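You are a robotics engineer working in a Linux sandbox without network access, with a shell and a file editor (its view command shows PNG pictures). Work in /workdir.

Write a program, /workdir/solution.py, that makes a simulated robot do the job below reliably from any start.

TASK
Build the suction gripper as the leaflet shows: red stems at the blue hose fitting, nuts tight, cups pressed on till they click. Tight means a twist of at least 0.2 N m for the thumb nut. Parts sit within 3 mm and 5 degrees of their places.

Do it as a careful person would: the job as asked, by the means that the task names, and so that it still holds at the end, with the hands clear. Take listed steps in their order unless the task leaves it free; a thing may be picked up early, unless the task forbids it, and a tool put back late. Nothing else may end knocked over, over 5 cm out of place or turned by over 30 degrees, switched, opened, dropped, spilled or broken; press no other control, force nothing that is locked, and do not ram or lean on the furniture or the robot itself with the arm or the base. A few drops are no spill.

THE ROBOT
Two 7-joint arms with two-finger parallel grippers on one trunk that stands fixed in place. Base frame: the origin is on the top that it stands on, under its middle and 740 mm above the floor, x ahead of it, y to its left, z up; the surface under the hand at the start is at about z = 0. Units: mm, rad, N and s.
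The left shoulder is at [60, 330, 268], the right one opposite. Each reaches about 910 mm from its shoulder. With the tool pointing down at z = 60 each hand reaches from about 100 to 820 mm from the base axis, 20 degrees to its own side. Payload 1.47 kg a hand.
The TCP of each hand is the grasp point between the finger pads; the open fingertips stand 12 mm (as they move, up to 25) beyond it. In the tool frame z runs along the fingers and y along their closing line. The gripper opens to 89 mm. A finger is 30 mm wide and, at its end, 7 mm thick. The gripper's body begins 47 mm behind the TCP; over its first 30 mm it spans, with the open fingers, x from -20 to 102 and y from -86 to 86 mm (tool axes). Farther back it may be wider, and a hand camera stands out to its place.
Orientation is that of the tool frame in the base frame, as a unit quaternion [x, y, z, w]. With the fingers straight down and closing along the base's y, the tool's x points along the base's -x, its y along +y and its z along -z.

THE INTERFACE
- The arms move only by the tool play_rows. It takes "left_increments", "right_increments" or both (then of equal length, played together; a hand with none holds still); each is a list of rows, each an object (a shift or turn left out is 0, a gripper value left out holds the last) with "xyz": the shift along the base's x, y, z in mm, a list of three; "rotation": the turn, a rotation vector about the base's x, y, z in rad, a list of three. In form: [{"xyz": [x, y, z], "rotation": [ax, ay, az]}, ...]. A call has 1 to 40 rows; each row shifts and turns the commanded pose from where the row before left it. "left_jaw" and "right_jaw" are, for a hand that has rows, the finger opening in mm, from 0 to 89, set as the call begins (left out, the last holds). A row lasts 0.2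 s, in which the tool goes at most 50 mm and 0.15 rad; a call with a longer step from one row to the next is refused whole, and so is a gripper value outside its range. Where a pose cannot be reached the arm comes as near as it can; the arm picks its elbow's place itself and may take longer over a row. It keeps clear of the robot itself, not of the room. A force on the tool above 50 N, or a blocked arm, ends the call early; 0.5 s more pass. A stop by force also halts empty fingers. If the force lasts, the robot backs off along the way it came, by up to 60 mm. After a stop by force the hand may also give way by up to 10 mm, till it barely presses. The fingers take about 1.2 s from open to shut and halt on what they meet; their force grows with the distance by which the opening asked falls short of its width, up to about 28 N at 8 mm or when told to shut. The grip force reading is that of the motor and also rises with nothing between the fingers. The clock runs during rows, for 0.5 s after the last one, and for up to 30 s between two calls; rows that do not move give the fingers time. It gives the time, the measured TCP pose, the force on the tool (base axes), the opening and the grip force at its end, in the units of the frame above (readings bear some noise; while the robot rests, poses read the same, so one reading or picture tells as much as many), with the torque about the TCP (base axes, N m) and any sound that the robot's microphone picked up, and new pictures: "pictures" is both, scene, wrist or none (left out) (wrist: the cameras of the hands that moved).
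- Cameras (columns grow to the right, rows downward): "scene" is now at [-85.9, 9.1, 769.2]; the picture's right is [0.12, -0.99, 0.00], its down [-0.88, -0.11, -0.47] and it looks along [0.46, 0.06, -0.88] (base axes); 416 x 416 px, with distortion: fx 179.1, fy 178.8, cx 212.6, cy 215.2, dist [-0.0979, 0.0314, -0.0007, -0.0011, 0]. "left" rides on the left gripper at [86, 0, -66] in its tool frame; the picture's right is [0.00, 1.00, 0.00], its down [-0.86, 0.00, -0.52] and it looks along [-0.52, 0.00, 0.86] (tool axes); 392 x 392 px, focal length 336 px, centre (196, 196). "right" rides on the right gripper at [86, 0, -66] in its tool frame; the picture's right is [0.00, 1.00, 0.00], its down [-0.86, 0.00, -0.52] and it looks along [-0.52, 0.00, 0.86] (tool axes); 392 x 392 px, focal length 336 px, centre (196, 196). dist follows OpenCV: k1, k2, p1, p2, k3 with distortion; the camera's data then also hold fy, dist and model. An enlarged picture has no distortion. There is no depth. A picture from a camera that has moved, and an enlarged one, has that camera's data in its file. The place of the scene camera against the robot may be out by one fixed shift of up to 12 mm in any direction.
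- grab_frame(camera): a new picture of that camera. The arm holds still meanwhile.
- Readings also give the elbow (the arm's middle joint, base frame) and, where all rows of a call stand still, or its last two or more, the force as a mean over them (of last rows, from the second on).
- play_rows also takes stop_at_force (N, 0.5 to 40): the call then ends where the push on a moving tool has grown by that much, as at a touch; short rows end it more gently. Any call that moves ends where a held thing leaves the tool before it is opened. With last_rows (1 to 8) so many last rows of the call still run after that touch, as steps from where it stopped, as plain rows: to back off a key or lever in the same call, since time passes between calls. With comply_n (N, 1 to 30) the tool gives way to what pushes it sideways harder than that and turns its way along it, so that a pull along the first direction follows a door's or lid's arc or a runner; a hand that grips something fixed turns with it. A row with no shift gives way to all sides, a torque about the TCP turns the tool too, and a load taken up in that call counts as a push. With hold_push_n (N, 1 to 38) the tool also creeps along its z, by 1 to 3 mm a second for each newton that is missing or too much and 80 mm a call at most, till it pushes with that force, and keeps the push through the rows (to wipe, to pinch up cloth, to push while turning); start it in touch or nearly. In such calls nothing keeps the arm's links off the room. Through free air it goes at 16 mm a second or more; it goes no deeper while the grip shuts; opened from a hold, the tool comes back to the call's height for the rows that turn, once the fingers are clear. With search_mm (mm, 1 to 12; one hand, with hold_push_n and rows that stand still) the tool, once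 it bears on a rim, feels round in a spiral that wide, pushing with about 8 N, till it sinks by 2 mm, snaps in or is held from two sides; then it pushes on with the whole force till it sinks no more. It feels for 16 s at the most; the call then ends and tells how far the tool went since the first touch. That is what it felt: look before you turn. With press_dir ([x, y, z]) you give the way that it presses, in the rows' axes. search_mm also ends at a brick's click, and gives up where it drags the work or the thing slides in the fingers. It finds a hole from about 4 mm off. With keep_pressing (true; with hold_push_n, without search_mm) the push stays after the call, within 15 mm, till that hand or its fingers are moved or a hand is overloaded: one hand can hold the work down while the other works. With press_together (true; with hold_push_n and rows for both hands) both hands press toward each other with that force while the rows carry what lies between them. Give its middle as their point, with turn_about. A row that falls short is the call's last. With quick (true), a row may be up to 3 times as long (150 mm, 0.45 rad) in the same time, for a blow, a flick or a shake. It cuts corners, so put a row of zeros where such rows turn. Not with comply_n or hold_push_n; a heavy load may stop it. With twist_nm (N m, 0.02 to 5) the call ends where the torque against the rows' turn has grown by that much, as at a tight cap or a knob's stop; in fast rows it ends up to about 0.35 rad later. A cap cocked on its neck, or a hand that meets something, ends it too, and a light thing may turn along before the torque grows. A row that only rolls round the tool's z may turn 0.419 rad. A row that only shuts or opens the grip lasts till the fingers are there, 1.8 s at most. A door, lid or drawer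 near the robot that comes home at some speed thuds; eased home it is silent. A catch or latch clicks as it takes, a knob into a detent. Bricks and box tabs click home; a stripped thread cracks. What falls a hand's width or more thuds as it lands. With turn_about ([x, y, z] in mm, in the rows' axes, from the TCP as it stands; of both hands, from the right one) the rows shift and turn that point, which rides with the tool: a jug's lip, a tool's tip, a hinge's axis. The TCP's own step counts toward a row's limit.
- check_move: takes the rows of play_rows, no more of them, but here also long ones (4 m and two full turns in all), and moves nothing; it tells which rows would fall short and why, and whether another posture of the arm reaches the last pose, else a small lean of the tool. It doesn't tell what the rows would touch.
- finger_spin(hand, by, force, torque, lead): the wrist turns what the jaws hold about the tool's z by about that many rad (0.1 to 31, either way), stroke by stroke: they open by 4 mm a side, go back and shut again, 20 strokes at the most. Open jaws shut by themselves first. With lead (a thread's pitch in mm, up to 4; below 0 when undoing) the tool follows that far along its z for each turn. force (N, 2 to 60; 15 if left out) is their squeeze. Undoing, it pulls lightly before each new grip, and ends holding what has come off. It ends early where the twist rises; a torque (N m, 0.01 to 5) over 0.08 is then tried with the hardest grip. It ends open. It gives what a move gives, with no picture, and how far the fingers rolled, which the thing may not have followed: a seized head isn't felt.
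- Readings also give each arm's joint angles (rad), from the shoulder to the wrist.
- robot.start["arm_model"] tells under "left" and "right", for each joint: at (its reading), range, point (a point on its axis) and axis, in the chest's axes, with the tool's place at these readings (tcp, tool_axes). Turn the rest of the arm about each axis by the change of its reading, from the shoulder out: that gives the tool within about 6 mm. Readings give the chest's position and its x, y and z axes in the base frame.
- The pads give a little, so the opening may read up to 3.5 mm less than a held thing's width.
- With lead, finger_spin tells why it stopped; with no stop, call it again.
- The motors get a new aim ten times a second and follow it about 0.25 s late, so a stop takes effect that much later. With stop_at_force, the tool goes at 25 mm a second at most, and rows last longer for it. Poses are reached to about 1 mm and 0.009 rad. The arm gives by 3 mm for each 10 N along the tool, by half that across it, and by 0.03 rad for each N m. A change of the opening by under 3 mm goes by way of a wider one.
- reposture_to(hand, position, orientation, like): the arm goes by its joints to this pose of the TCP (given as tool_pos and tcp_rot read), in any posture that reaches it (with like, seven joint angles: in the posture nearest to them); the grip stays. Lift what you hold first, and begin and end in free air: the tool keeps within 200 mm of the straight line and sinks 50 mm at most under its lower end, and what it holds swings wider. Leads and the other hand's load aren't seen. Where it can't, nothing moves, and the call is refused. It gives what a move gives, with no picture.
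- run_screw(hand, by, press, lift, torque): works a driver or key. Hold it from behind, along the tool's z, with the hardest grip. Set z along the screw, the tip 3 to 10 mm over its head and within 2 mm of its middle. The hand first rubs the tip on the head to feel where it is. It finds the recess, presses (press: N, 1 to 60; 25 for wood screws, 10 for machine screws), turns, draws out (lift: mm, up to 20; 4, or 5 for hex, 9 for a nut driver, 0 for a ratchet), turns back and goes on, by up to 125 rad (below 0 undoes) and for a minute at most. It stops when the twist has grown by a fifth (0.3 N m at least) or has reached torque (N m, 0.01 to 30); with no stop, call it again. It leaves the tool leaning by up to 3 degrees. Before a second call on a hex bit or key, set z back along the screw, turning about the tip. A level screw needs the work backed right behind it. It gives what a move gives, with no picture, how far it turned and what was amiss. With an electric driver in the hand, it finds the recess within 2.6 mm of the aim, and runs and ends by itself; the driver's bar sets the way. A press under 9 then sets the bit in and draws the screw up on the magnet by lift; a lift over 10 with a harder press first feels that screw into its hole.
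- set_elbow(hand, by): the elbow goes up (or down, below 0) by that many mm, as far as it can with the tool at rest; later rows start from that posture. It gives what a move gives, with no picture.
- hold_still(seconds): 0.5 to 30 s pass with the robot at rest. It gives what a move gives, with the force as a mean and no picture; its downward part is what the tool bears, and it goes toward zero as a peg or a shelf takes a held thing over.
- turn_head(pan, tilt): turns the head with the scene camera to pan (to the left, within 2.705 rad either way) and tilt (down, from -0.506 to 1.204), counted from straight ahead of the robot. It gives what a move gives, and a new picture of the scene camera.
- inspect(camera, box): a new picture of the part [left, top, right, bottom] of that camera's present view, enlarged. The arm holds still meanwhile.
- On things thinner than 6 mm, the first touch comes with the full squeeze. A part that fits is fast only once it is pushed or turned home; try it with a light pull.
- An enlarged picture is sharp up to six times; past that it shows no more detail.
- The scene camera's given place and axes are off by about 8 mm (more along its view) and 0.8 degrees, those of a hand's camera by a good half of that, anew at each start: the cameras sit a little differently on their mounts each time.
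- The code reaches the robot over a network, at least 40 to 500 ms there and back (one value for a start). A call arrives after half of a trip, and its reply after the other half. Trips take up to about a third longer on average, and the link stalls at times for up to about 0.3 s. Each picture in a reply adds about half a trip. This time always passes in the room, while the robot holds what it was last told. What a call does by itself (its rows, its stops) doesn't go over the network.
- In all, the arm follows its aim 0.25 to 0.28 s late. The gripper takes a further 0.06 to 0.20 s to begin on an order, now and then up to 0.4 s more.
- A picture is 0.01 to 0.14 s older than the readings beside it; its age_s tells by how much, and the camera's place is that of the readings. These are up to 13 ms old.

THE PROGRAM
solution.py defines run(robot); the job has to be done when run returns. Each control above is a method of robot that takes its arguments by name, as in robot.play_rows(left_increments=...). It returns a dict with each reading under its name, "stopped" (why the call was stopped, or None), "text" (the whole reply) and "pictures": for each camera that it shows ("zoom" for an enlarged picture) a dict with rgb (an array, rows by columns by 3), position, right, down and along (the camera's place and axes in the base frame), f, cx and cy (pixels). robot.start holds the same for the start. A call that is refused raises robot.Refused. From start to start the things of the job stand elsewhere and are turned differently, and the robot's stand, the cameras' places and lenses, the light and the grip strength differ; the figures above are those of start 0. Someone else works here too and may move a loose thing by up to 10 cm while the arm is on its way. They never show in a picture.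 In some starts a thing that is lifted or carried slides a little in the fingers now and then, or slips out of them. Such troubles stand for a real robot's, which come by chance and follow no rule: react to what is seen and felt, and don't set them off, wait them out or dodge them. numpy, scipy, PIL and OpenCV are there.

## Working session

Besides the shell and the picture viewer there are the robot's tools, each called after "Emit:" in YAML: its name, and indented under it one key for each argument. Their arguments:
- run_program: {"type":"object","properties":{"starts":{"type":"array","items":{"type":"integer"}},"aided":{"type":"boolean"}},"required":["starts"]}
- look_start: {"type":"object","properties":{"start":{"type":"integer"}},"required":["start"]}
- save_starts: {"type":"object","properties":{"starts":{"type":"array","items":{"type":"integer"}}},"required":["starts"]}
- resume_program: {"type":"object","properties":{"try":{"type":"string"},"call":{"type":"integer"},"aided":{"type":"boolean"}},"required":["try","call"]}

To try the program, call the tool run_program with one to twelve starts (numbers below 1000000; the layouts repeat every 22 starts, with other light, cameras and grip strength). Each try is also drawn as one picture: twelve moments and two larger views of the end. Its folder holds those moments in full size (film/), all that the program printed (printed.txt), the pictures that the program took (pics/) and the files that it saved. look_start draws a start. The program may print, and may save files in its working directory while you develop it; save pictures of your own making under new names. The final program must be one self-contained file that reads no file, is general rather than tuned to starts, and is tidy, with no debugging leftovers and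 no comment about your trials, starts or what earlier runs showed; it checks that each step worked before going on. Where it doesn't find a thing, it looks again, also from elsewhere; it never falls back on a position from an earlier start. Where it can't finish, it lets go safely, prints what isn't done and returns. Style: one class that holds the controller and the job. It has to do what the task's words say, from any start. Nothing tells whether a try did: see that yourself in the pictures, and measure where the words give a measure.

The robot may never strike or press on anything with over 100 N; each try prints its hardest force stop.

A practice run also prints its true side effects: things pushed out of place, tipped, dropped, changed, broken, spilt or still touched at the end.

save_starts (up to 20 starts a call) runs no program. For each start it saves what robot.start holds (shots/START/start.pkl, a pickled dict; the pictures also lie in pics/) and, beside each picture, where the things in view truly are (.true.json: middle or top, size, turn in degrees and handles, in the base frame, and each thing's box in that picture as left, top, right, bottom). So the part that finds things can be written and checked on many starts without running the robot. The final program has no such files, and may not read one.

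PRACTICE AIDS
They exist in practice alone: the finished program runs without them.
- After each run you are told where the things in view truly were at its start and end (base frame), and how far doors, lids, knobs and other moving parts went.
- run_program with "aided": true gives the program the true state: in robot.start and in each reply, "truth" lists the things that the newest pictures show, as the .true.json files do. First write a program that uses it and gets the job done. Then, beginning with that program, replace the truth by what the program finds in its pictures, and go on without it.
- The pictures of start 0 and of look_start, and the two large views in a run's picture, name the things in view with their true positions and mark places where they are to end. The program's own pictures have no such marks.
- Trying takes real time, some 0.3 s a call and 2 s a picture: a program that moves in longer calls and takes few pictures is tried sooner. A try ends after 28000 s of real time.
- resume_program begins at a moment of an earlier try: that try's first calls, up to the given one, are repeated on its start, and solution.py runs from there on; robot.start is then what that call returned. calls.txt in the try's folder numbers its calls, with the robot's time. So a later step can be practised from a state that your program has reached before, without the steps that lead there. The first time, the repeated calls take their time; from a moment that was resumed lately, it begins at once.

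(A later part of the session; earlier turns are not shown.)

```bash
cd /workdir && f() { grep -v "^        " runs/$1/log.txt | cut -c1-${2:-250} | sed 's/stops so far: [0-9]*, the hardest at [0-9]* N//'; }; f 019_start5 | awk '$1>60' | head -150
```

```text
  67   96.6  calibrate -> ('left', array([251.81, 140.21,   1.57]))
  80  104.3  survey -> leaflet [461.46  95.83   0.05] board None
  80  104.3  install 8 bar [221.8 140.2  67. ] T0 s0.00 real 162
  86  139.1   examine -> True left bar [355.5 415.2   4.5] T0 s0.75 true-err [-0.5 -0.8 -0.5] T0
  92  155.2   examine -> True left cup [334.1 472.5  13. ] T0 s0.94 true-err [ 0.1 -0.5 -0. ] T0
 101  172.6    check_held -> at [11.1   0.04 21.98] axis [-0.25  0.   -0.97] true-err [0.3 0.4 0.9] T0
 101  172.6   take -> True direct False left pose [329.62 472.45  37.43   3.14  -0.25] jaw 49 cost 4.0 w 32.2
 101  172.6   set_down left
 108  184.7    check_held -> at [11.    0.08 22.06] axis [-0.25  0.   -0.97] true-err [-0.5  0.5  0.1] T0
 113  194.4   set_down -> cup [371.3 139.9  13.1] T0 s0.00 pitch -0.25
 120  205.9   examine -> True left bar [355.7 415.8   4.8] T0 s0.76 true-err [-0.3 -0.2 -0.2] T0
 129  223.4    check_held -> at [ 8.84 -0.01 22.46] axis [ 0.  0. -1.] true-err [ 0.4 -0.4 -0. ] T0
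 129  223.4   take -> True direct True left pose [356.06 424.75  26.47   1.53   0.  ] jaw 41 cost 1.7 w 25.9
 134  231.4    check_held -> at [ 8.81 -0.04 22.58] axis [ 0.  0. -1.] true-err [-0.3  0.2  0.1] T1
 137  237.2   bring -> True [-0.46 -0.36 54.69]
 138  245.7      > play_rows {'stop_at_force': 4} | stopped in row 38 (left hand): force | F [1.0, 0.2, -1.1] M [-0.01, -0.04, 0.06] w 25.9 z 90.4
 139  247.5      > play_rows {'hold_push_n': 6} |  | F [-1.0, 0.2, 3.4] M [0.16, 0.05, 0.07] w 25.9 z 89.6
 139  247.5   put_in -> True [-0.04 -0.69  0.04]
 143  252.7   confirm -> 8 True true-err [-0.2  1.2  0. ] T0
 143  252.7  install -> True
 143  252.7  install 10 nut [221.9 235.2  81. ] T0 s0.00 real 380
 147  258.7    travel failed left [116.58  18.   101.34   2.09   0.  ] strain 0.05
 147  258.7    travel failed left [121.09  23.88 101.34   2.88   0.  ] strain 0.08
 150  266.2   examine -> True left nut [111.7  26.4   9. ] T0 s0.91 true-err [-0.3  0.4 -0. ] T0
 160  284.6    check_held -> at [ 0.36 -0.   21.46] axis [-0.    0.01 -1.  ] true-err [-0.4  0.3  0.5] T0
 160  284.6   take -> True direct True left pose [111.74  26.4   31.16   2.36   0.  ] jaw 41 cost 0.8 w 25.9
 164  291.3    check_held -> at [ 0.3   0.02 21.47] axis [-0.    0.01 -1.  ] true-err [ 0.2 -0.1  0.1] T0
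 167  297.0   bring -> True [-0.26  0.26 13.83]
 168  299.3      > play_rows {'stop_at_force': 4} | stopped in row 6 (left hand): force | F [0.5, 0.0, 1.2] M [-0.02, -0.04, -0.04] w 25.9 z 108.8
 169  301.2      > play_rows {'hold_push_n': 6} |  | F [-3.4, -3.2, 5.4] M [0.04, 0.03, 0.01] w 25.9 z 108.8
 169  301.2   put_in -> True [-0.02 -0.75  6.33]
 170  304.7      > play_rows {'hold_push_n': 4, 'twist_nm': 0.15} |  | F [0.7, -4.0, 4.4] M [0.01, 0.03, 0.06] w 25.9 z 108.6
 171  306.7      > play_rows {'left_jaw': 35.8} |  | F [-1.2, 0.5, 0.0] M [-0.01, 0.0, -0.02] w 36.0 z 108.5
 172  308.4      > play_rows {} |  | F [0.6, -0.9, 0.9] M [0.0, -0.02, -0.01] w 36.0 z 101.6
 173  312.0      > play_rows {'left_jaw': 35.8} |  | F [-0.5, -1.0, 0.3] M [-0.02, 0.02, -0.03] w 36.0 z 101.1
 174  313.4      > play_rows {} |  | F [0.6, 0.1, -0.4] M [0.01, 0.03, 0.0] w 36.0 z 103.4
 175  317.8      > play_rows {'twist_nm': 0.1, 'left_jaw': 21.8} |  | F [0.3, -3.9, -0.8] M [-0.05, 0.0, 0.03] w 25.0 z 102.8
 176  322.4      > play_rows {'left_jaw': 35.8} |  | F [1.1, 0.2, -0.3] M [-0.03, -0.01, 0.01] w 35.5 z 103.8
 177  323.9      > play_rows {} |  | F [-0.5, -0.4, 0.1] M [0.02, 0.01, 0.0] w 35.5 z 103.7
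 178  328.2      > play_rows {'twist_nm': 0.1, 'left_jaw': 21.8} |  | F [0.6, -0.7, 0.8] M [-0.01, 0.03, -0.01] w 24.9 z 102.5
 179  332.4      > play_rows {'left_jaw': 35.8} |  | F [0.4, -0.2, -0.3] M [-0.05, 0.0, 0.02] w 35.4 z 103.4
 180  333.8      > play_rows {} |  | F [-0.3, 0.5, 0.7] M [-0.01, -0.01, 0.02] w 35.4 z 103.0
 181  338.8      > play_rows {'twist_nm': 0.1, 'left_jaw': 21.8} |  | F [3.5, -8.0, 0.9] M [-0.07, -0.03, 0.0] w 25.3 z 102.8
 182  343.6      > play_rows {'left_jaw': 35.8} |  | F [0.7, -0.4, -0.5] M [0.01, -0.05, -0.01] w 35.7 z 102.9
 183  344.9      > play_rows {} |  | F [0.7, 0.5, 0.0] M [0.0, -0.02, 0.01] w 35.7 z 102.7
 184  349.6      > play_rows {'twist_nm': 0.1, 'left_jaw': 21.8} |  | F [-0.5, -4.1, 0.3] M [-0.04, 0.0, 0.02] w 25.3 z 102.7
 185  353.9      > play_rows {'left_jaw': 35.8} |  | F [0.4, 0.0, 0.4] M [0.04, 0.01, 0.01] w 35.6 z 102.6
 186  355.1      > play_rows {} |  | F [0.1, 0.2, -0.8] M [0.02, 0.0, -0.02] w 35.6 z 103.6
 187  359.5      > play_rows {'twist_nm': 0.1, 'left_jaw': 21.8} |  | F [-2.1, -6.4, 1.3] M [-0.06, 0.1, -0.01] w 25.0 z 103.1
 188  364.1      > play_rows {'left_jaw': 35.8} |  | F [-0.2, -0.1, 0.1] M [-0.01, 0.01, 0.01] w 35.5 z 104.3
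 189  365.3      > play_rows {} |  | F [0.1, -0.3, 0.5] M [0.0, 0.02, 0.0] w 35.5 z 103.3
 190  369.5      > play_rows {'twist_nm': 0.1, 'left_jaw': 21.8} |  | F [-5.2, -3.8, 3.1] M [-0.04, 0.1, 0.03] w 25.0 z 102.5
 191  374.2      > play_rows {'left_jaw': 35.8} |  | F [-0.1, 0.5, -1.0] M [-0.02, 0.02, -0.03] w 35.7 z 103.0
 192  375.4      > play_rows {} |  | F [-0.5, 0.2, 1.1] M [0.01, -0.02, 0.0] w 35.7 z 103.0
 193  379.7      > play_rows {'twist_nm': 0.1, 'left_jaw': 21.8} |  | F [-2.1, -4.8, 1.3] M [0.0, 0.08, -0.01] w 25.3 z 101.7
 194  384.2      > play_rows {'left_jaw': 35.8} |  | F [-1.1, -0.5, -1.5] M [-0.01, 0.0, -0.01] w 35.2 z 102.2
 195  385.4      > play_rows {} |  | F [0.4, -0.2, -0.7] M [-0.02, -0.02, 0.02] w 35.2 z 104.4
 196  389.0      > play_rows {'twist_nm': 0.1, 'left_jaw': 21.8} | stopped in row 12 (left hand): the torque grew by the amount asked | F [-1.1, 0.7, 1.2] M [0.09, -0.03, -0.03] w 25.1 z 104.1
 197  391.5      > play_rows {'left_jaw': 0.0} |  | F [0.8, 0.4, 0.2] M [0.03, 0.16, 0.08] w 25.1 z 104.1
 198  393.8      > play_rows {'left_jaw': 0.0} |  | F [0.7, -0.7, -0.5] M [0.07, 0.03, 0.05] w 25.1 z 104.1
 199  396.0      > play_rows {'left_jaw': 0.0} |  | F [0.3, -0.5, -0.2] M [-0.07, -0.21, 0.04] w 25.1 z 104.1
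 200  399.7      > play_rows {'left_jaw': 35.8} |  | F [0.3, 0.0, -0.3] M [-0.04, -0.01, 0.02] w 35.1 z 103.7
 201  401.2      > play_rows {} |  | F [-0.1, 0.9, 0.8] M [0.02, -0.05, -0.01] w 35.1 z 102.5
 202  403.4      > play_rows {'twist_nm': 0.1, 'left_jaw': 21.8} | stopped in row 3 (left hand): the torque grew by the amount asked | F [0.3, 0.3, 1.1] M [0.01, 0.06, -0.02] w 25.3 z 102.7
 203  405.9      > play_rows {'left_jaw': 0.0} |  | F [2.2, 3.9, 1.0] M [0.08, -0.05, 0.19] w 25.3 z 102.7
 204  408.3      > play_rows {'left_jaw': 0.0} |  | F [-0.9, -0.6, -0.3] M [0.1, 0.15, 0.12] w 25.3 z 102.7
 205  410.4      > play_rows {'left_jaw': 0.0} |  | F [-0.8, -0.1, -0.2] M [0.04, 0.16, 0.1] w 25.3 z 102.6
 206  412.7      > play_rows {'left_jaw': 0.0} |  | F [0.8, -0.5, -0.3] M [-0.03, 0.01, 0.19] w 25.3 z 102.6
 207  414.9      > play_rows {'left_jaw': 0.0} |  | F [-0.3, 1.2, 0.0] M [-0.09, -0.33, 0.11] w 25.3 z 102.5
 208  417.2      > play_rows {'left_jaw': 0.0} |  | F [3.0, 0.6, -0.6] M [0.05, 0.11, 0.13] w 25.3 z 102.5
 209  419.5      > play_rows {'left_jaw': 0.0} |  | F [-1.6, -0.3, 0.5] M [-0.1, -0.22, 0.02] w 25.3 z 102.5
 210  421.9      > play_rows {'left_jaw': 35.8} |  | F [-0.2, -0.5, 0.1] M [-0.01, -0.03, 0.0] w 35.2 z 102.1
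 211  423.3      > play_rows {} |  | F [-0.3, -0.2, 0.1] M [0.01, 0.02, 0.01] w 35.2 z 103.9
 212  425.2      > play_rows {'twist_nm': 0.1, 'left_jaw': 21.8} | stopped in row 3 (left hand): the torque grew by the amount asked | F [-0.9, 0.2, 0.2] M [-0.01, 0.03, -0.06] w 25.8 z 103.7
 213  427.7      > play_rows {'left_jaw': 0.0} |  | F [-1.8, -0.7, 0.9] M [-0.04, -0.02, 0.07] w 25.8 z 103.7
 214  430.0      > play_rows {'left_jaw': 0.0} |  | F [-4.9, -0.7, 2.0] M [-0.01, -0.1, 0.12] w 25.8 z 103.7
 215  432.2      > play_rows {'left_jaw': 0.0} |  | F [1.3, -0.7, 0.0] M [0.01, -0.05, 0.25] w 25.8 z 103.7
 216  434.6      > play_rows {'left_jaw': 0.0} |  | F [0.5, 0.5, -0.2] M [0.0, -0.09, 0.18] w 25.8 z 103.6
 217  436.9      > play_rows {'left_jaw': 0.0} |  | F [-0.5, 0.9, 0.1] M [0.02, -0.2, 0.06] w 25.8 z 103.6
 217  436.9   tighten -> True M [0.02, -0.2, 0.06] z 103.6
 221  441.5   confirm -> 10 True true-err [-0.1  1.2  0. ] T0
 221  441.5  install -> True
 221  441.5  install 12 nut [221.8  45.2  81. ] T0 s0.00 real 622
 230  458.6   examine -> True right nut [281.1   4.3   9. ] T0 s0.66 true-err [0.1 0.3 0. ] T0
 235  471.1   take -> False direct True right pose [282.41  -0.57  31.16   4.97   0.  ] jaw 41 cost 1.1 w 40.5
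 235  471.1    travel failed right [  33.68 -126.89  140.93    5.61    0.  ] strain 0.65
 242  482.1   examine -> True right nut [  64.5 -137.1    9. ] T0 s0.88 true-err [-0.5 -0.1 -0. ] T0
 251  497.8    check_held -> at [ 1.01 -0.02 24.04] axis [-0.43  0.   -0.9 ] true-err [-0.3  0.2  0.2] T0
 251  497.8   take -> True direct False right pose [  66.82 -128.42   30.69    4.45   -0.45] jaw 41 cost 3.9 w 25.7
 251  497.8   set_down right
 257  507.6    check_held -> at [ 0.96 -0.03 24.02] axis [-0.43  0.   -0.9 ] true-err [-0.6  0.3 -0.2] T0
 262  517.9   set_down -> nut [371.9 -99.3   9.3] T0 s0.00 pitch -0.45
 268  528.5   examine -> True right nut [281.1   4.3   9. ] T0 s0.65 true-err [ 0.1  0.3 -0. ] T0
 273  541.2   take -> False direct True right pose [282.42  -0.56  31.16   4.97   0.  ] jaw 41 cost 1.1 w 40.9
 279  550.5   examine -> True right nut [371.7 -99.7   9. ] T0 s0.95 true-err [-0.3 -0.7 -0. ] T0
 288  565.7    check_held -> at [-1.49  0.01 22.68] axis [ 0.01 -0.   -1.  ] true-err [ 0.3 -0.9  0. ] T0
 288  565.7   take -> True direct True right pose [371.72 -99.67  31.16   4.71   0.  ] jaw 41 cost 0.8 w 25.5
 291  570.5    check_held -> at [-3.63  0.04 24.36] axis [ 0.01 -0.   -1.  ] true-err [-1.3 -2.2 -1.6] T0
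 294  576.0   bring -> True [ 0.65  0.56 13.93]
 295  578.1      > play_rows {'stop_at_force': 4} | stopped in row 5 (right hand): force | F [0.2, -0.3, 1.5] M [0.03, 0.01, -0.02] w 25.5 z 115.7
 296  579.9      > play_rows {'stop_at_force': 6} | stopped in row 4 (right hand): force | F [0.6, -0.8, 1.3] M [0.01, -0.01, 0.02] w 25.5 z 115.7
 297  584.4      > play_rows {'hold_push_n': 8, 'search_mm': 3} | the right tool went since the first touch: [-1.7, -2.8, -5.9] stopped in row 4 (right hand): it sank and bears again, or is held from two sides | F [0.9, 0.0, 1.4] M [0.0, -0.01, -0.02
 297  584.4   put_in -> True [-1.28 -1.54  4.61]
 298  587.9      > play_rows {'hold_push_n': 4, 'twist_nm': 0.15} |  | F [-3.6, 6.7, 1.8] M [0.12, 0.08, 0.04] w 25.5 z 109.7
 299  589.9      > play_rows {'right_jaw': 35.8} |  | F [0.7, 0.8, 0.2] M [0.03, 0.04, -0.03] w 35.4 z 109.6
 300  591.6      > play_rows {} |  | F [-0.6, 0.7, 0.6] M [0.03, 0.01, 0.01] w 35.4 z 101.2
 301  595.1      > play_rows {'right_jaw': 35.8} |  | F [-0.1, -0.6, 0.9] M [0.03, -0.01, 0.03] w 35.4 z 100.2
 302  596.7      > play_rows {} |  | F [0.8, 0.5, -0.4] M [-0.02, 0.03, 0.01] w 35.4 z 104.3
 303  601.0      > play_rows {'twist_nm': 0.1, 'right_jaw': 21.8} |  | F [3.8, 0.9, 0.4] M [0.0, -0.01, 0.02] w 25.1 z 103.6
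 304  605.3      > play_rows {'right_jaw': 35.8} |  | F [0.3, -0.4, 0.6] M [0.02, 0.0, -0.01] w 35.7 z 103.7
 305  606.5      > play_rows {} |  | F [-0.3, 0.0, 0.1] M [-0.01, -0.02, -0.02] w 35.7 z 103.7
 306  610.8      > play_rows {'twist_nm': 0.1, 'right_jaw': 21.8} |  | F [2.2, 1.8, -0.7] M [-0.01, 0.01, -0.01] w 25.3 z 102.8
 307  614.8      > play_rows {'right_jaw': 35.8} |  | F [0.1, -0.3, -0.6] M [0.0, 0.0, 0.0] w 35.6 z 103.5
 308  616.0      > play_rows {} |  | F [-0.4, 0.5, 0.1] M [-0.01, -0.02, -0.01] w 35.6 z 103.2
 309  620.3      > play_rows {'twist_nm': 0.1, 'right_jaw': 21.8} |  | F [-0.2, 3.3, -0.4] M [0.08, -0.01, 0.03] w 25.4 z 102.8
 310  624.5      > play_rows {'right_jaw': 35.8} |  | F [-0.1, -0.5, -0.1] M [0.03, 0.0, -0.01] w 35.6 z 102.9
 311  625.9      > play_rows {} |  | F [0.4, -0.2, 0.5] M [0.01, 0.02, 0.02] w 35.6 z 103.1
 312  630.2      > play_rows {'twist_nm': 0.1, 'right_jaw': 21.8} |  | F [1.9, 2.8, 0.3] M [-0.05, 0.0, 0.03] w 25.0 z 102.9
 313  634.6      > play_rows {'right_jaw': 35.8} |  | F [0.5, -1.8, 0.1] M [0.01, 0.03, -0.01] w 35.5 z 102.9
 314  635.9      > play_rows {} |  | F [-0.3, 0.5, 0.2] M [-0.01, 0.01, 0.02] w 35.5 z 103.9
 315  640.1      > play_rows {'twist_nm': 0.1, 'right_jaw': 21.8} |  | F [0.4, 4.1, 0.5] M [0.04, 0.0, 0.03] w 25.7 z 103.1
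 316  644.8      > play_rows {'right_jaw': 35.8} |  | F [-0.3, -0.5, -0.4] M [0.01, -0.06, -0.03] w 35.8 z 103.5
 317  646.1      > play_rows {} |  | F [0.1, 0.0, 0.2] M [-0.03, -0.02, 0.01] w 35.8 z 103.4
 318  650.4      > play_rows {'twist_nm': 0.1, 'right_jaw': 21.8} |  | F [1.2, 3.7, -0.7] M [0.0, 0.06, 0.05] w 26.0 z 102.4
 319  655.1      > play_rows {'right_jaw': 35.8} |  | F [0.5, -0.4, 0.0] M [-0.01, -0.03, 0.02] w 36.0 z 103.0
 320  656.4      > play_rows {} |  | F [1.3, 0.2, -0.4] M [-0.07, 0.07, 0.01] w 36.0 z 103.8
 321  660.6      > play_rows {'twist_nm': 0.1, 'right_jaw': 21.8} |  | F [-2.0, 3.4, 0.5] M [0.05, 0.03, -0.02] w 25.9 z 103.3
 322  664.9      > play_rows {'right_jaw': 35.8} |  | F [0.6, -0.2, 0.8] M [0.01, 0.04, -0.01] w 35.1 z 103.5
 323  666.1      > play_rows {} |  | F [-0.5, 0.0, 0.0] M [-0.01, 0.02, 0.0] w 35.1 z 102.4
 324  669.4      > play_rows {'twist_nm': 0.1, 'right_jaw': 21.8} | stopped in row 10 (right hand): the torque grew by the amount asked | F [-1.4, -1.8, 1.0] M [-0.04, 0.1, 0.03] w 25.4 z 103.0
 325  671.9      > play_rows {'right_jaw': 0.0} |  | F [-2.4, -1.0, 0.7] M [0.13, 0.26, 0.01] w 25.4 z 103.0
 327  674.0    > play_rows {} |  stopped in row 3 (right hand): the force on the tool passed its limit at 50 N (the readings are from after the stop) | F [-0.8, 0.1, 0.0] M [0.01, 0.05, 0.02] w 25.4 z 106.6
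 327  674.0  travel failed right [ 330.13 -199.51  320.     -3.19    0.  ] strain 0.00
 329  676.3    > play_rows {} |  stopped in row 4 (right hand): the force on the tool passed its limit at 55 N (the readings are from after the stop) | F [0.5, -0.5, 1.0] M [0.03, 0.09, -0.02] w 12.1 z 115.5
 329  676.3  travel failed right [ 420.18 -156.01  320.     -3.19    0.  ] strain 0.00
```

```bash
cd /workdir && f() { grep -v "^        " runs/$1/log.txt | cut -c1-${2:-250} | sed 's/stops so far: [0-9]*, the hardest at [0-9]* N//'; }; f 019_start3 | head -60; f 019_start12 | head -30
```

```text
  27   28.9  calibrate -> ('right', array([277.21, 132.73,   0.79]))
  53   59.9   travel failed left [271.12  80.61 238.    -4.61   0.  ] strain 0.00
  66   75.0  calibrate -> ('left', array([277.04, 132.9 ,   0.78]))
  79   81.1  survey -> leaflet [473.15  36.02  -0.89] board (array([471.17, 342.47,   5.  ]), 45, 0.94)
  79   81.1  install 8 bar [255.9 154.2  67. ] T0 s0.00 real 134
  87  112.2   examine -> True right bar [ 191.3 -216.6    5.6] T0 s0.74 true-err [ 0.3 -0.6  0.6] T0
  92  121.5   take -> False direct False right pose [ 191.94 -216.25   29.62    3.65   -0.25] jaw 41 cost 10.6 w 41.0
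  98  129.1   examine -> True right bar [ 123.5 -259.     5. ] T0 s0.60 true-err [ 0.5 -1.   0. ] T0
  99  129.1     check: (row 8: the arm would meet the robot's body; short by 22.0 mm and 0.0 rad; no clear posture reaches the last pose from here; it does with the tool tur
  99  129.1   travel failed right [ 137.48 -251.33   59.5     3.64   -0.45] strain 0.81
 105  140.8   examine -> True right bar [ 123.8 -258.3    5.4] T0 s0.61 true-err [ 0.8 -0.3  0.4] T0
 106  140.8     check: (row 9: the arm would meet the robot's body; short by 8.0 mm and 0.0 rad; no clear posture reaches the last pose from here; it does with the tool turn
 106  140.8   travel failed right [ 143.93 -247.28   57.59    3.64   -0.58] strain 0.53
 107  140.8     check: (row 8: the arm would meet the robot's body; short by 19.0 mm and 0.0 rad; no clear posture reaches the last pose from here; it does with the tool tur
 107  140.8   travel failed right [ 137.65 -250.73   59.5     3.64   -0.45] strain 0.81
 110  149.2     check: (row 17: the arm would meet the robot's body; short by 18.0 mm and 0.0 rad; no clear posture reaches the last pose from here; it does with the tool tu
 110  149.2   travel failed left [ 143.93 -247.28   57.59    3.64   -0.58] strain 0.53
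 116  158.2   examine -> True right bar [ 123.6 -258.3    5.2] T1 s0.61 true-err [ 0.6 -0.3  0.2] T0
 117  158.2     check: (row 8: the arm would meet the robot's body; short by 22.0 mm and 0.0 rad; no clear posture reaches the last pose from here; it does with the tool tur
 117  158.2   travel failed right [ 137.52 -250.72   59.5     3.64   -0.45] strain 0.81
 123  169.8   examine -> True right bar [ 123.7 -258.3    5. ] T1 s0.60 true-err [ 0.7 -0.3  0. ] T0
 124  169.8     check: (row 8: the arm would meet the robot's body; short by 23.0 mm and 0.0 rad; no clear posture reaches the last pose from here; it does with the tool tur
 124  169.8   travel failed right [ 137.72 -250.67   59.5     3.64   -0.45] strain 0.81
 130  181.9   examine -> True right bar [ 123.7 -258.3    5.3] T1 s0.61 true-err [ 0.7 -0.3  0.3] T0
 131  181.9     check: (row 8: the arm would meet the robot's body; short by 23.0 mm and 0.0 rad; no clear posture reaches the last pose from here; it does with the tool tur
 131  181.9   travel failed right [ 137.59 -250.69   59.5     3.64   -0.45] strain 0.81
 137  194.4   examine -> True right bar [ 123.7 -258.1    5.3] T1 s0.61 true-err [ 0.7 -0.1  0.3] T0
 138  194.4     check: (row 9: the arm would meet the robot's body; short by 9.0 mm and 0.0 rad; no clear posture reaches the last pose from here; it does with the tool turn
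 138  194.4   travel failed right [ 143.88 -247.06   57.59    3.64   -0.58] strain 0.53
 139  194.4     check: (row 8: the arm would meet the robot's body; short by 21.0 mm and 0.0 rad; no clear posture reaches the last pose from here; it does with the tool tur
 139  194.4   travel failed right [ 137.58 -250.51   59.5     3.64   -0.45] strain 0.81
 142  202.4     check: (row 17: the arm would meet the robot's body; short by 18.0 mm and 0.0 rad; no clear posture reaches the last pose from here; it does with the tool tu
 142  202.4   travel failed left [ 143.88 -247.06   57.59    3.64   -0.58] strain 0.53
 148  211.6   examine -> True right bar [ 123.7 -258.6    5.1] T1 s0.61 true-err [ 0.7 -0.6  0.1] T0
 149  211.6     check: (row 8: the arm would meet the robot's body; short by 22.0 mm and 0.0 rad; no clear posture reaches the last pose from here; it does with the tool tur
 149  211.6   travel failed right [ 137.71 -250.95   59.5     3.64   -0.45] strain 0.81
 155  223.5   examine -> True right bar [ 123.6 -258.2    5.2] T1 s0.61 true-err [ 0.6 -0.2  0.2] T0
 156  223.5     check: (row 8: the arm would meet the robot's body; short by 21.0 mm and 0.0 rad; no clear posture reaches the last pose from here; it does with the tool tur
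 156  223.5   travel failed right [ 137.56 -250.6    59.5     3.64   -0.45] strain 0.81
 162  235.4   examine -> True right bar [ 123.6 -258.     5.5] T1 s0.61 true-err [0.6 0.  0.5] T0
 163  235.4     check: (row 9: the arm would meet the robot's body; short by 9.0 mm and 0.0 rad; no clear posture reaches the last pose from here; it does with the tool turn
 163  235.4   travel failed right [ 143.73 -246.96   57.64    3.64   -0.58] strain 0.53
 164  235.4     check: (row 8: the arm would meet the robot's body; short by 21.0 mm and 0.0 rad; no clear posture reaches the last pose from here; it does with the tool tur
 164  235.4   travel failed right [ 137.45 -250.41   59.55    3.64   -0.45] strain 0.81
 167  243.7     check: (row 17: the arm would meet the robot's body; short by 18.0 mm and 0.0 rad; no clear posture reaches the last pose from here; it does with the tool tu
 167  243.7   travel failed left [ 143.73 -246.96   57.64    3.64   -0.58] strain 0.53
 173  252.9   examine -> True right bar [ 123.7 -258.6    5. ] T1 s0.61 true-err [ 0.7 -0.6 -0. ] T0
 174  252.9     check: (row 8: the arm would meet the robot's body; short by 22.0 mm and 0.0 rad; no clear posture reaches the last pose from here; it does with the tool tur
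 174  252.9   travel failed right [ 137.77 -250.94   59.5     3.64   -0.45] strain 0.81
 180  264.6   examine -> True right bar [ 123.7 -258.     5.4] T1 s0.62 true-err [0.7 0.  0.4] T0
 181  264.6     check: (row 9: the arm would meet the robot's body; short by 9.0 mm and 0.0 rad; no clear posture reaches the last pose from here; it does with the tool turn
 181  264.6   travel failed right [ 143.8  -246.98   57.59    3.64   -0.58] strain 0.53
 182  264.6     check: (row 8: the arm would meet the robot's body; short by 19.0 mm and 0.0 rad; no clear posture reaches the last pose from here; it does with the tool tur
 182  264.6   travel failed right [ 137.51 -250.43   59.5     3.64   -0.45] strain 0.81
 185  272.4     check: (row 17: the arm would meet the robot's body; short by 18.0 mm and 0.0 rad; no clear posture reaches the last pose from here; it does with the tool tu
 185  272.4   travel failed left [ 143.8  -246.98   57.59    3.64   -0.58] strain 0.53
 191  281.4   examine -> True right bar [ 123.9 -258.3    5.3] T1 s0.62 true-err [ 0.9 -0.3  0.3] T0
 192  281.4     check: (row 9: the arm would meet the robot's body; short by 9.0 mm and 0.0 rad; no clear posture reaches the last pose from here; it does with the tool turn
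 192  281.4   travel failed right [ 144.05 -247.25   57.59    3.64   -0.58] strain 0.53
 193  281.4     check: (row 8: the arm would meet the robot's body; short by 19.0 mm and 0.0 rad; no clear posture reaches the last pose from here; it does with the tool tur
  27   28.8  calibrate -> ('right', array([302.06,  89.76,   1.57]))
  62   65.2  calibrate -> ('left', array([301.81,  89.99,   1.57]))
  74   69.4  survey -> leaflet [523.24  86.29  -0.  ] board (array([221.94, 396.13,   5.  ]), 82, 0.64)
  74   69.4  install 8 bar [271.8  90.   67. ] T0 s0.00 real 119
  80  100.9   examine -> True left bar [425.5 159.2   4.2] T0 s0.79 true-err [-0.5 -0.8 -0.8] T0
  88  115.6   SLIPPED bar [427.6 157.6  43.3] T0 s0.00
  88  115.6  Traceback (most recent call last):
  File "solution.py", line 1997, in harness
    body(b)
    ~~~~^^^
  File "solution.py", line 2010, in body
    b.run()
    ~~~~~^^
  File "solution.py", line 1901, in run
    step()
    ~~~~^^
  File "solution.py", line 1866, in build
    self.fill_seats()
    ~~~~~~~~~~~~~~~^^
  File "solution.py", line 2008, in fill
    b.install(n)
    ~~~~~~~~~^^^
  File "solution.py", line 1965, in f
    try: r=base(s,*a,**k)
  File "solution.py", line 1818, in install
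    hand = self.fetch(seat)
  File "solution.py", line 1700, in fetch
    elif self.take(part, grip):
  File "solution.py", line 1965, in f
    try: r=base(s,*a,**k)
```

```bash
cd /workdir && ls && wc -l src/*.py x_*.py && cat src/a_head.py src/b_geom.py
```

```text
M.pkl
ba0.py
build.py
e1.py
e2.py
ed.py
lay.py
lib.py
m2.py
meas.py
mk.py
mont.py
offl.py
pics
pv.py
runs
shots
solution.py
src
src_v1
src_v2
start0
stats.py
t1.py
t2.py
t3.py
t4.py
t_bar.py
t_board.py
t_cal.py
t_col.py
t_cup.py
t_det.py
t_fil.py
t_fit.py
t_loc.py
t_man.py
t_plan.py
t_seat.py
t_v.py
v
x_a.py
x_b.py
x_blob.py
x_dev.py
x_p.py
x_survey.py
x_touch.py
xlib.py
    76 src/a_head.py
    88 src/b_geom.py
    67 src/c_manifold.py
    61 src/c_manifold0.py
   329 src/d_parts.py
   137 src/e_detect.py
   249 src/f_room.py
   323 src/g_core.py
   172 src/h_track.py
   203 src/i_handle.py
   200 src/j_job.py
     4 src/z_run.py
     2 x_a.py
     5 x_b.py
     1 x_blob.py
    97 x_dev.py
     9 x_p.py
    29 x_survey.py
    20 x_touch.py
  2072 total
"""Builds the suction gripper of the leaflet: filters, stems, clamp bars, thumb nuts, cups.

Lengths are in mm, angles in rad, forces in N; places are in the robot's base frame.
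"""
import heapq
from collections import Counter
from contextlib import suppress
from functools import lru_cache
from itertools import islice
from types import SimpleNamespace as Record

import cv2
import numpy as np
from scipy import ndimage
from scipy.optimize import least_squares
from scipy.spatial import cKDTree
from scipy.spatial.distance import cdist
from scipy.spatial.transform import Rotation

UP = np.array([0.0, 0.0, 1.0])

# ---------------------------------------------------------------------------- the robot
SHOULDER = {"left": np.array([60.0, 330.0, 268.0]), "right": np.array([60.0, -330.0, 268.0])}
OTHER = {"left": "right", "right": "left"}
UPPER_ARM, FOREARM = 297.7, 351.2
TIME_ALLOWED = 6000.0
TOOL_DOWN = np.diag([-1.0, 1.0, -1.0])
CAMERA_AT = np.array([86.0, 0.0, -66.0])
CAMERA_AXES = np.array([[0.0, 1.0, 0.0], [-0.8559, 0.0, -0.5172], [-0.5172, 0.0, 0.8559]]).T
CAMERA_F, CAMERA_PX = 336.4, 392

# ---------------------------------------------------------------------------- the kit
# The manifold's x runs towards the hose fitting. Heights on the manifold count from the top of its plate.
PLATE_Z, PLATE_HALF = 48.0, (110.0, 50.0)
PORT_X, STUD_X, ROW_Y, PORT_RIM, PORT_DEPTH = 36.0, 95.0, 30.0, 7.35, 7.0
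SPACER, STUD, BARB = 14.0, 36.0, 9.0
THREAD, LEAD, TIGHT, FREE_FALL = 6.0, 1.0, 0.2, 2.0
STEP_ENDS = (3, 7, 9, 13, 17)
CORNERS = ((1, 1), (1, -1), (-1, 1), (-1, -1))
LEAFLET_HALF, LEAFLET_DEPTH, LEAFLET_Z = 210.0, 96.5, 265.0
SLAB_Z, CHAMFER = 10.0, 1.5


def turned_kind(count, hue, tilts, grip, profile):
    """hue: see colour_of, None for grey. tilts: how it can rest on the bench, in degrees from upright.

    grip: the heights between which the pads hold it. profile: (height, radius) from the foot up.
    """
    radius = max(r for z, r in profile if z >= grip[0])
    return Record(count=count, hue=hue, tilts=np.radians(tilts), grip=grip, width=2 * radius, profile=profile, half=None)


def slab_kind(count, half, holes):
    """A flat grey piece with holes (x, radius) along its middle."""
    return Record(count=count, hue=None, tilts=np.zeros(1), grip=(1.5, SLAB_Z), width=2 * half[1],
                  profile=((0, half[1]), (SLAB_Z, half[1])), half=half, holes=holes)


def stem_profile(height):
    return ((0, 12), (14, 12), (14.01, 6.5), (height - 10.5, 6.5), (height - 9, 5), (height - 8.99, 3.6),
            (height - 5, 3.6), (height - 4.8, 4), (height - 3.5, 4), (height, 2.8))


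KINDS = {
    "filter": turned_kind(4, 1.0, (0, 90), (9, 18), ((0, 5), (1, 5.95), (17, 5.95), (18, 5))),
    "red stem": turned_kind(2, 0.5, (0, 98), (18, 44), stem_profile(67)),
    "grey stem": turned_kind(2, None, (0, 104), (18, 38), stem_profile(49)),
    "bar": slab_kind(2, (108.0, 13.0), ((PORT_X, 7.0), (-PORT_X, 7.0), (STUD_X, 3.5), (-STUD_X, 3.5))),
    "nut": turned_kind(4, 1.22, (0, 90, 180), (6, 18),
                       ((0, 7.5), (6, 7.5), (6.01, 12.4), (7, 12.9), (17, 12.9), (18, 12.3))),
    "cup": turned_kind(4, -1.97, (0, 59.2, 86.7, 180), (11, 26),
                       ((0, 9), (8.5, 9), (8.51, 11), (11.7, 16), (12.3, 16), (15.1, 11.5), (18, 16), (18.6, 16),
                        (21.8, 11.5), (25.4, 16.8), (26, 16.8))),
    "board": slab_kind(0, (110.0, 60.0), ()),
}
KIT = [kind for kind in KINDS if KINDS[kind].count]


# ---------------------------------------------------------------------------- geometry
def unit(v):
    return v / np.maximum(np.linalg.norm(v, axis=-1, keepdims=True), 1e-12)


def wrap(angle):
    return (angle + np.pi) % (2 * np.pi) - np.pi


def turn(rotation_vector):
    return Rotation.from_rotvec(rotation_vector).as_matrix()


def rotvec(matrix):
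    return Rotation.from_matrix(matrix).as_rotvec()


def heading(v):
    return np.arctan2(v[1], v[0])


def level(yaw):
    return np.array([np.cos(yaw), np.sin(yaw), 0.0])


def tool_axes(yaw, pitch=0.0):
    """Fingers down, the camera looking along `yaw`; `pitch` swings the fingertips towards the camera's side."""
    return turn(UP * yaw) @ turn([0.0, pitch, 0.0]) @ TOOL_DOWN


def on_floor_plan(pose, x, y, z):
    """Points given in the frame of a flat thing at pose (x, y, yaw)."""
    c, s = np.cos(pose[2]), np.sin(pose[2])
    return np.stack(np.broadcast_arrays(pose[0] + c * x - s * y, pose[1] + s * x + c * y, z), -1).astype(float)


def project(view, points):
    q = (points - view.at) @ view.axes
    return view.centre + view.f * q[..., :2] / np.maximum(q[..., 2:], 1.0)


def rays(view, pixels):
    q = (np.asarray(pixels, float) - view.centre) / view.f
    return unit(q @ view.axes[:, :2].T + view.axes[:, 2])


def on_plane(view, pixels, z):
    d = rays(view, pixels)
    return view.at + d * (z - view.at[2]) / np.minimum(d[..., 2:], -1e-3)


def in_picture(view, pixels, margin=1.0):
    return np.all((pixels >= margin) & (pixels <= np.array(view.rgb.shape[1::-1]) - 1 - margin), -1)


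def sample(image, pixels):
    """Bilinear samples of an image at an array (rows, columns, 2) of pixel places."""
    return cv2.remap(image, pixels.astype(np.float32), None, cv2.INTER_LINEAR, borderMode=cv2.BORDER_REPLICATE)


def make_view(picture, at=None, axes=None):
    """A picture without distortion, with its camera's place and axes."""
    rgb = picture["rgb"].astype(np.float32)
    f, centre = float(picture["f"]), np.array([picture["cx"], picture["cy"]]) - 0.5
    if picture.get("dist") is not None:
        lens = np.array([[f, 0, centre[0]], [0, picture.get("fy", f), centre[1]], [0, 0, 1]])
        ideal = np.array([[f, 0, centre[0]], [0, f, centre[1]], [0, 0, 1]])
        rgb = cv2.undistort(rgb, lens, np.array(picture["dist"], float), None, ideal)
    if at is None:
        at = np.array(picture["position"], float)
        axes = Rotation.from_matrix(np.array([picture[k] for k in ("right", "down", "along")]).T).as_matrix()
    return Record(rgb=rgb, at=at, axes=axes, f=f, centre=centre, cache={})


def log_grey(view):
    if "grey" not in view.cache:
        view.cache["grey"] = np.log(view.rgb.mean(2) + 8.0)
    return view.cache["grey"]


def top_view(view, image, pose, half_x, half_y, z, step):
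    """The image resampled on the level plane at z round pose (x, y, yaw); returns it with each sample's place."""
    x, y = np.meshgrid(np.arange(-half_x, half_x + 1e-6, step), np.arange(-half_y, half_y + 1e-6, step))
    places = on_floor_plan(pose, x, y, z)
    pixels = project(view, places)
    return sample(image, pixels), places, in_picture(view, pixels)
```

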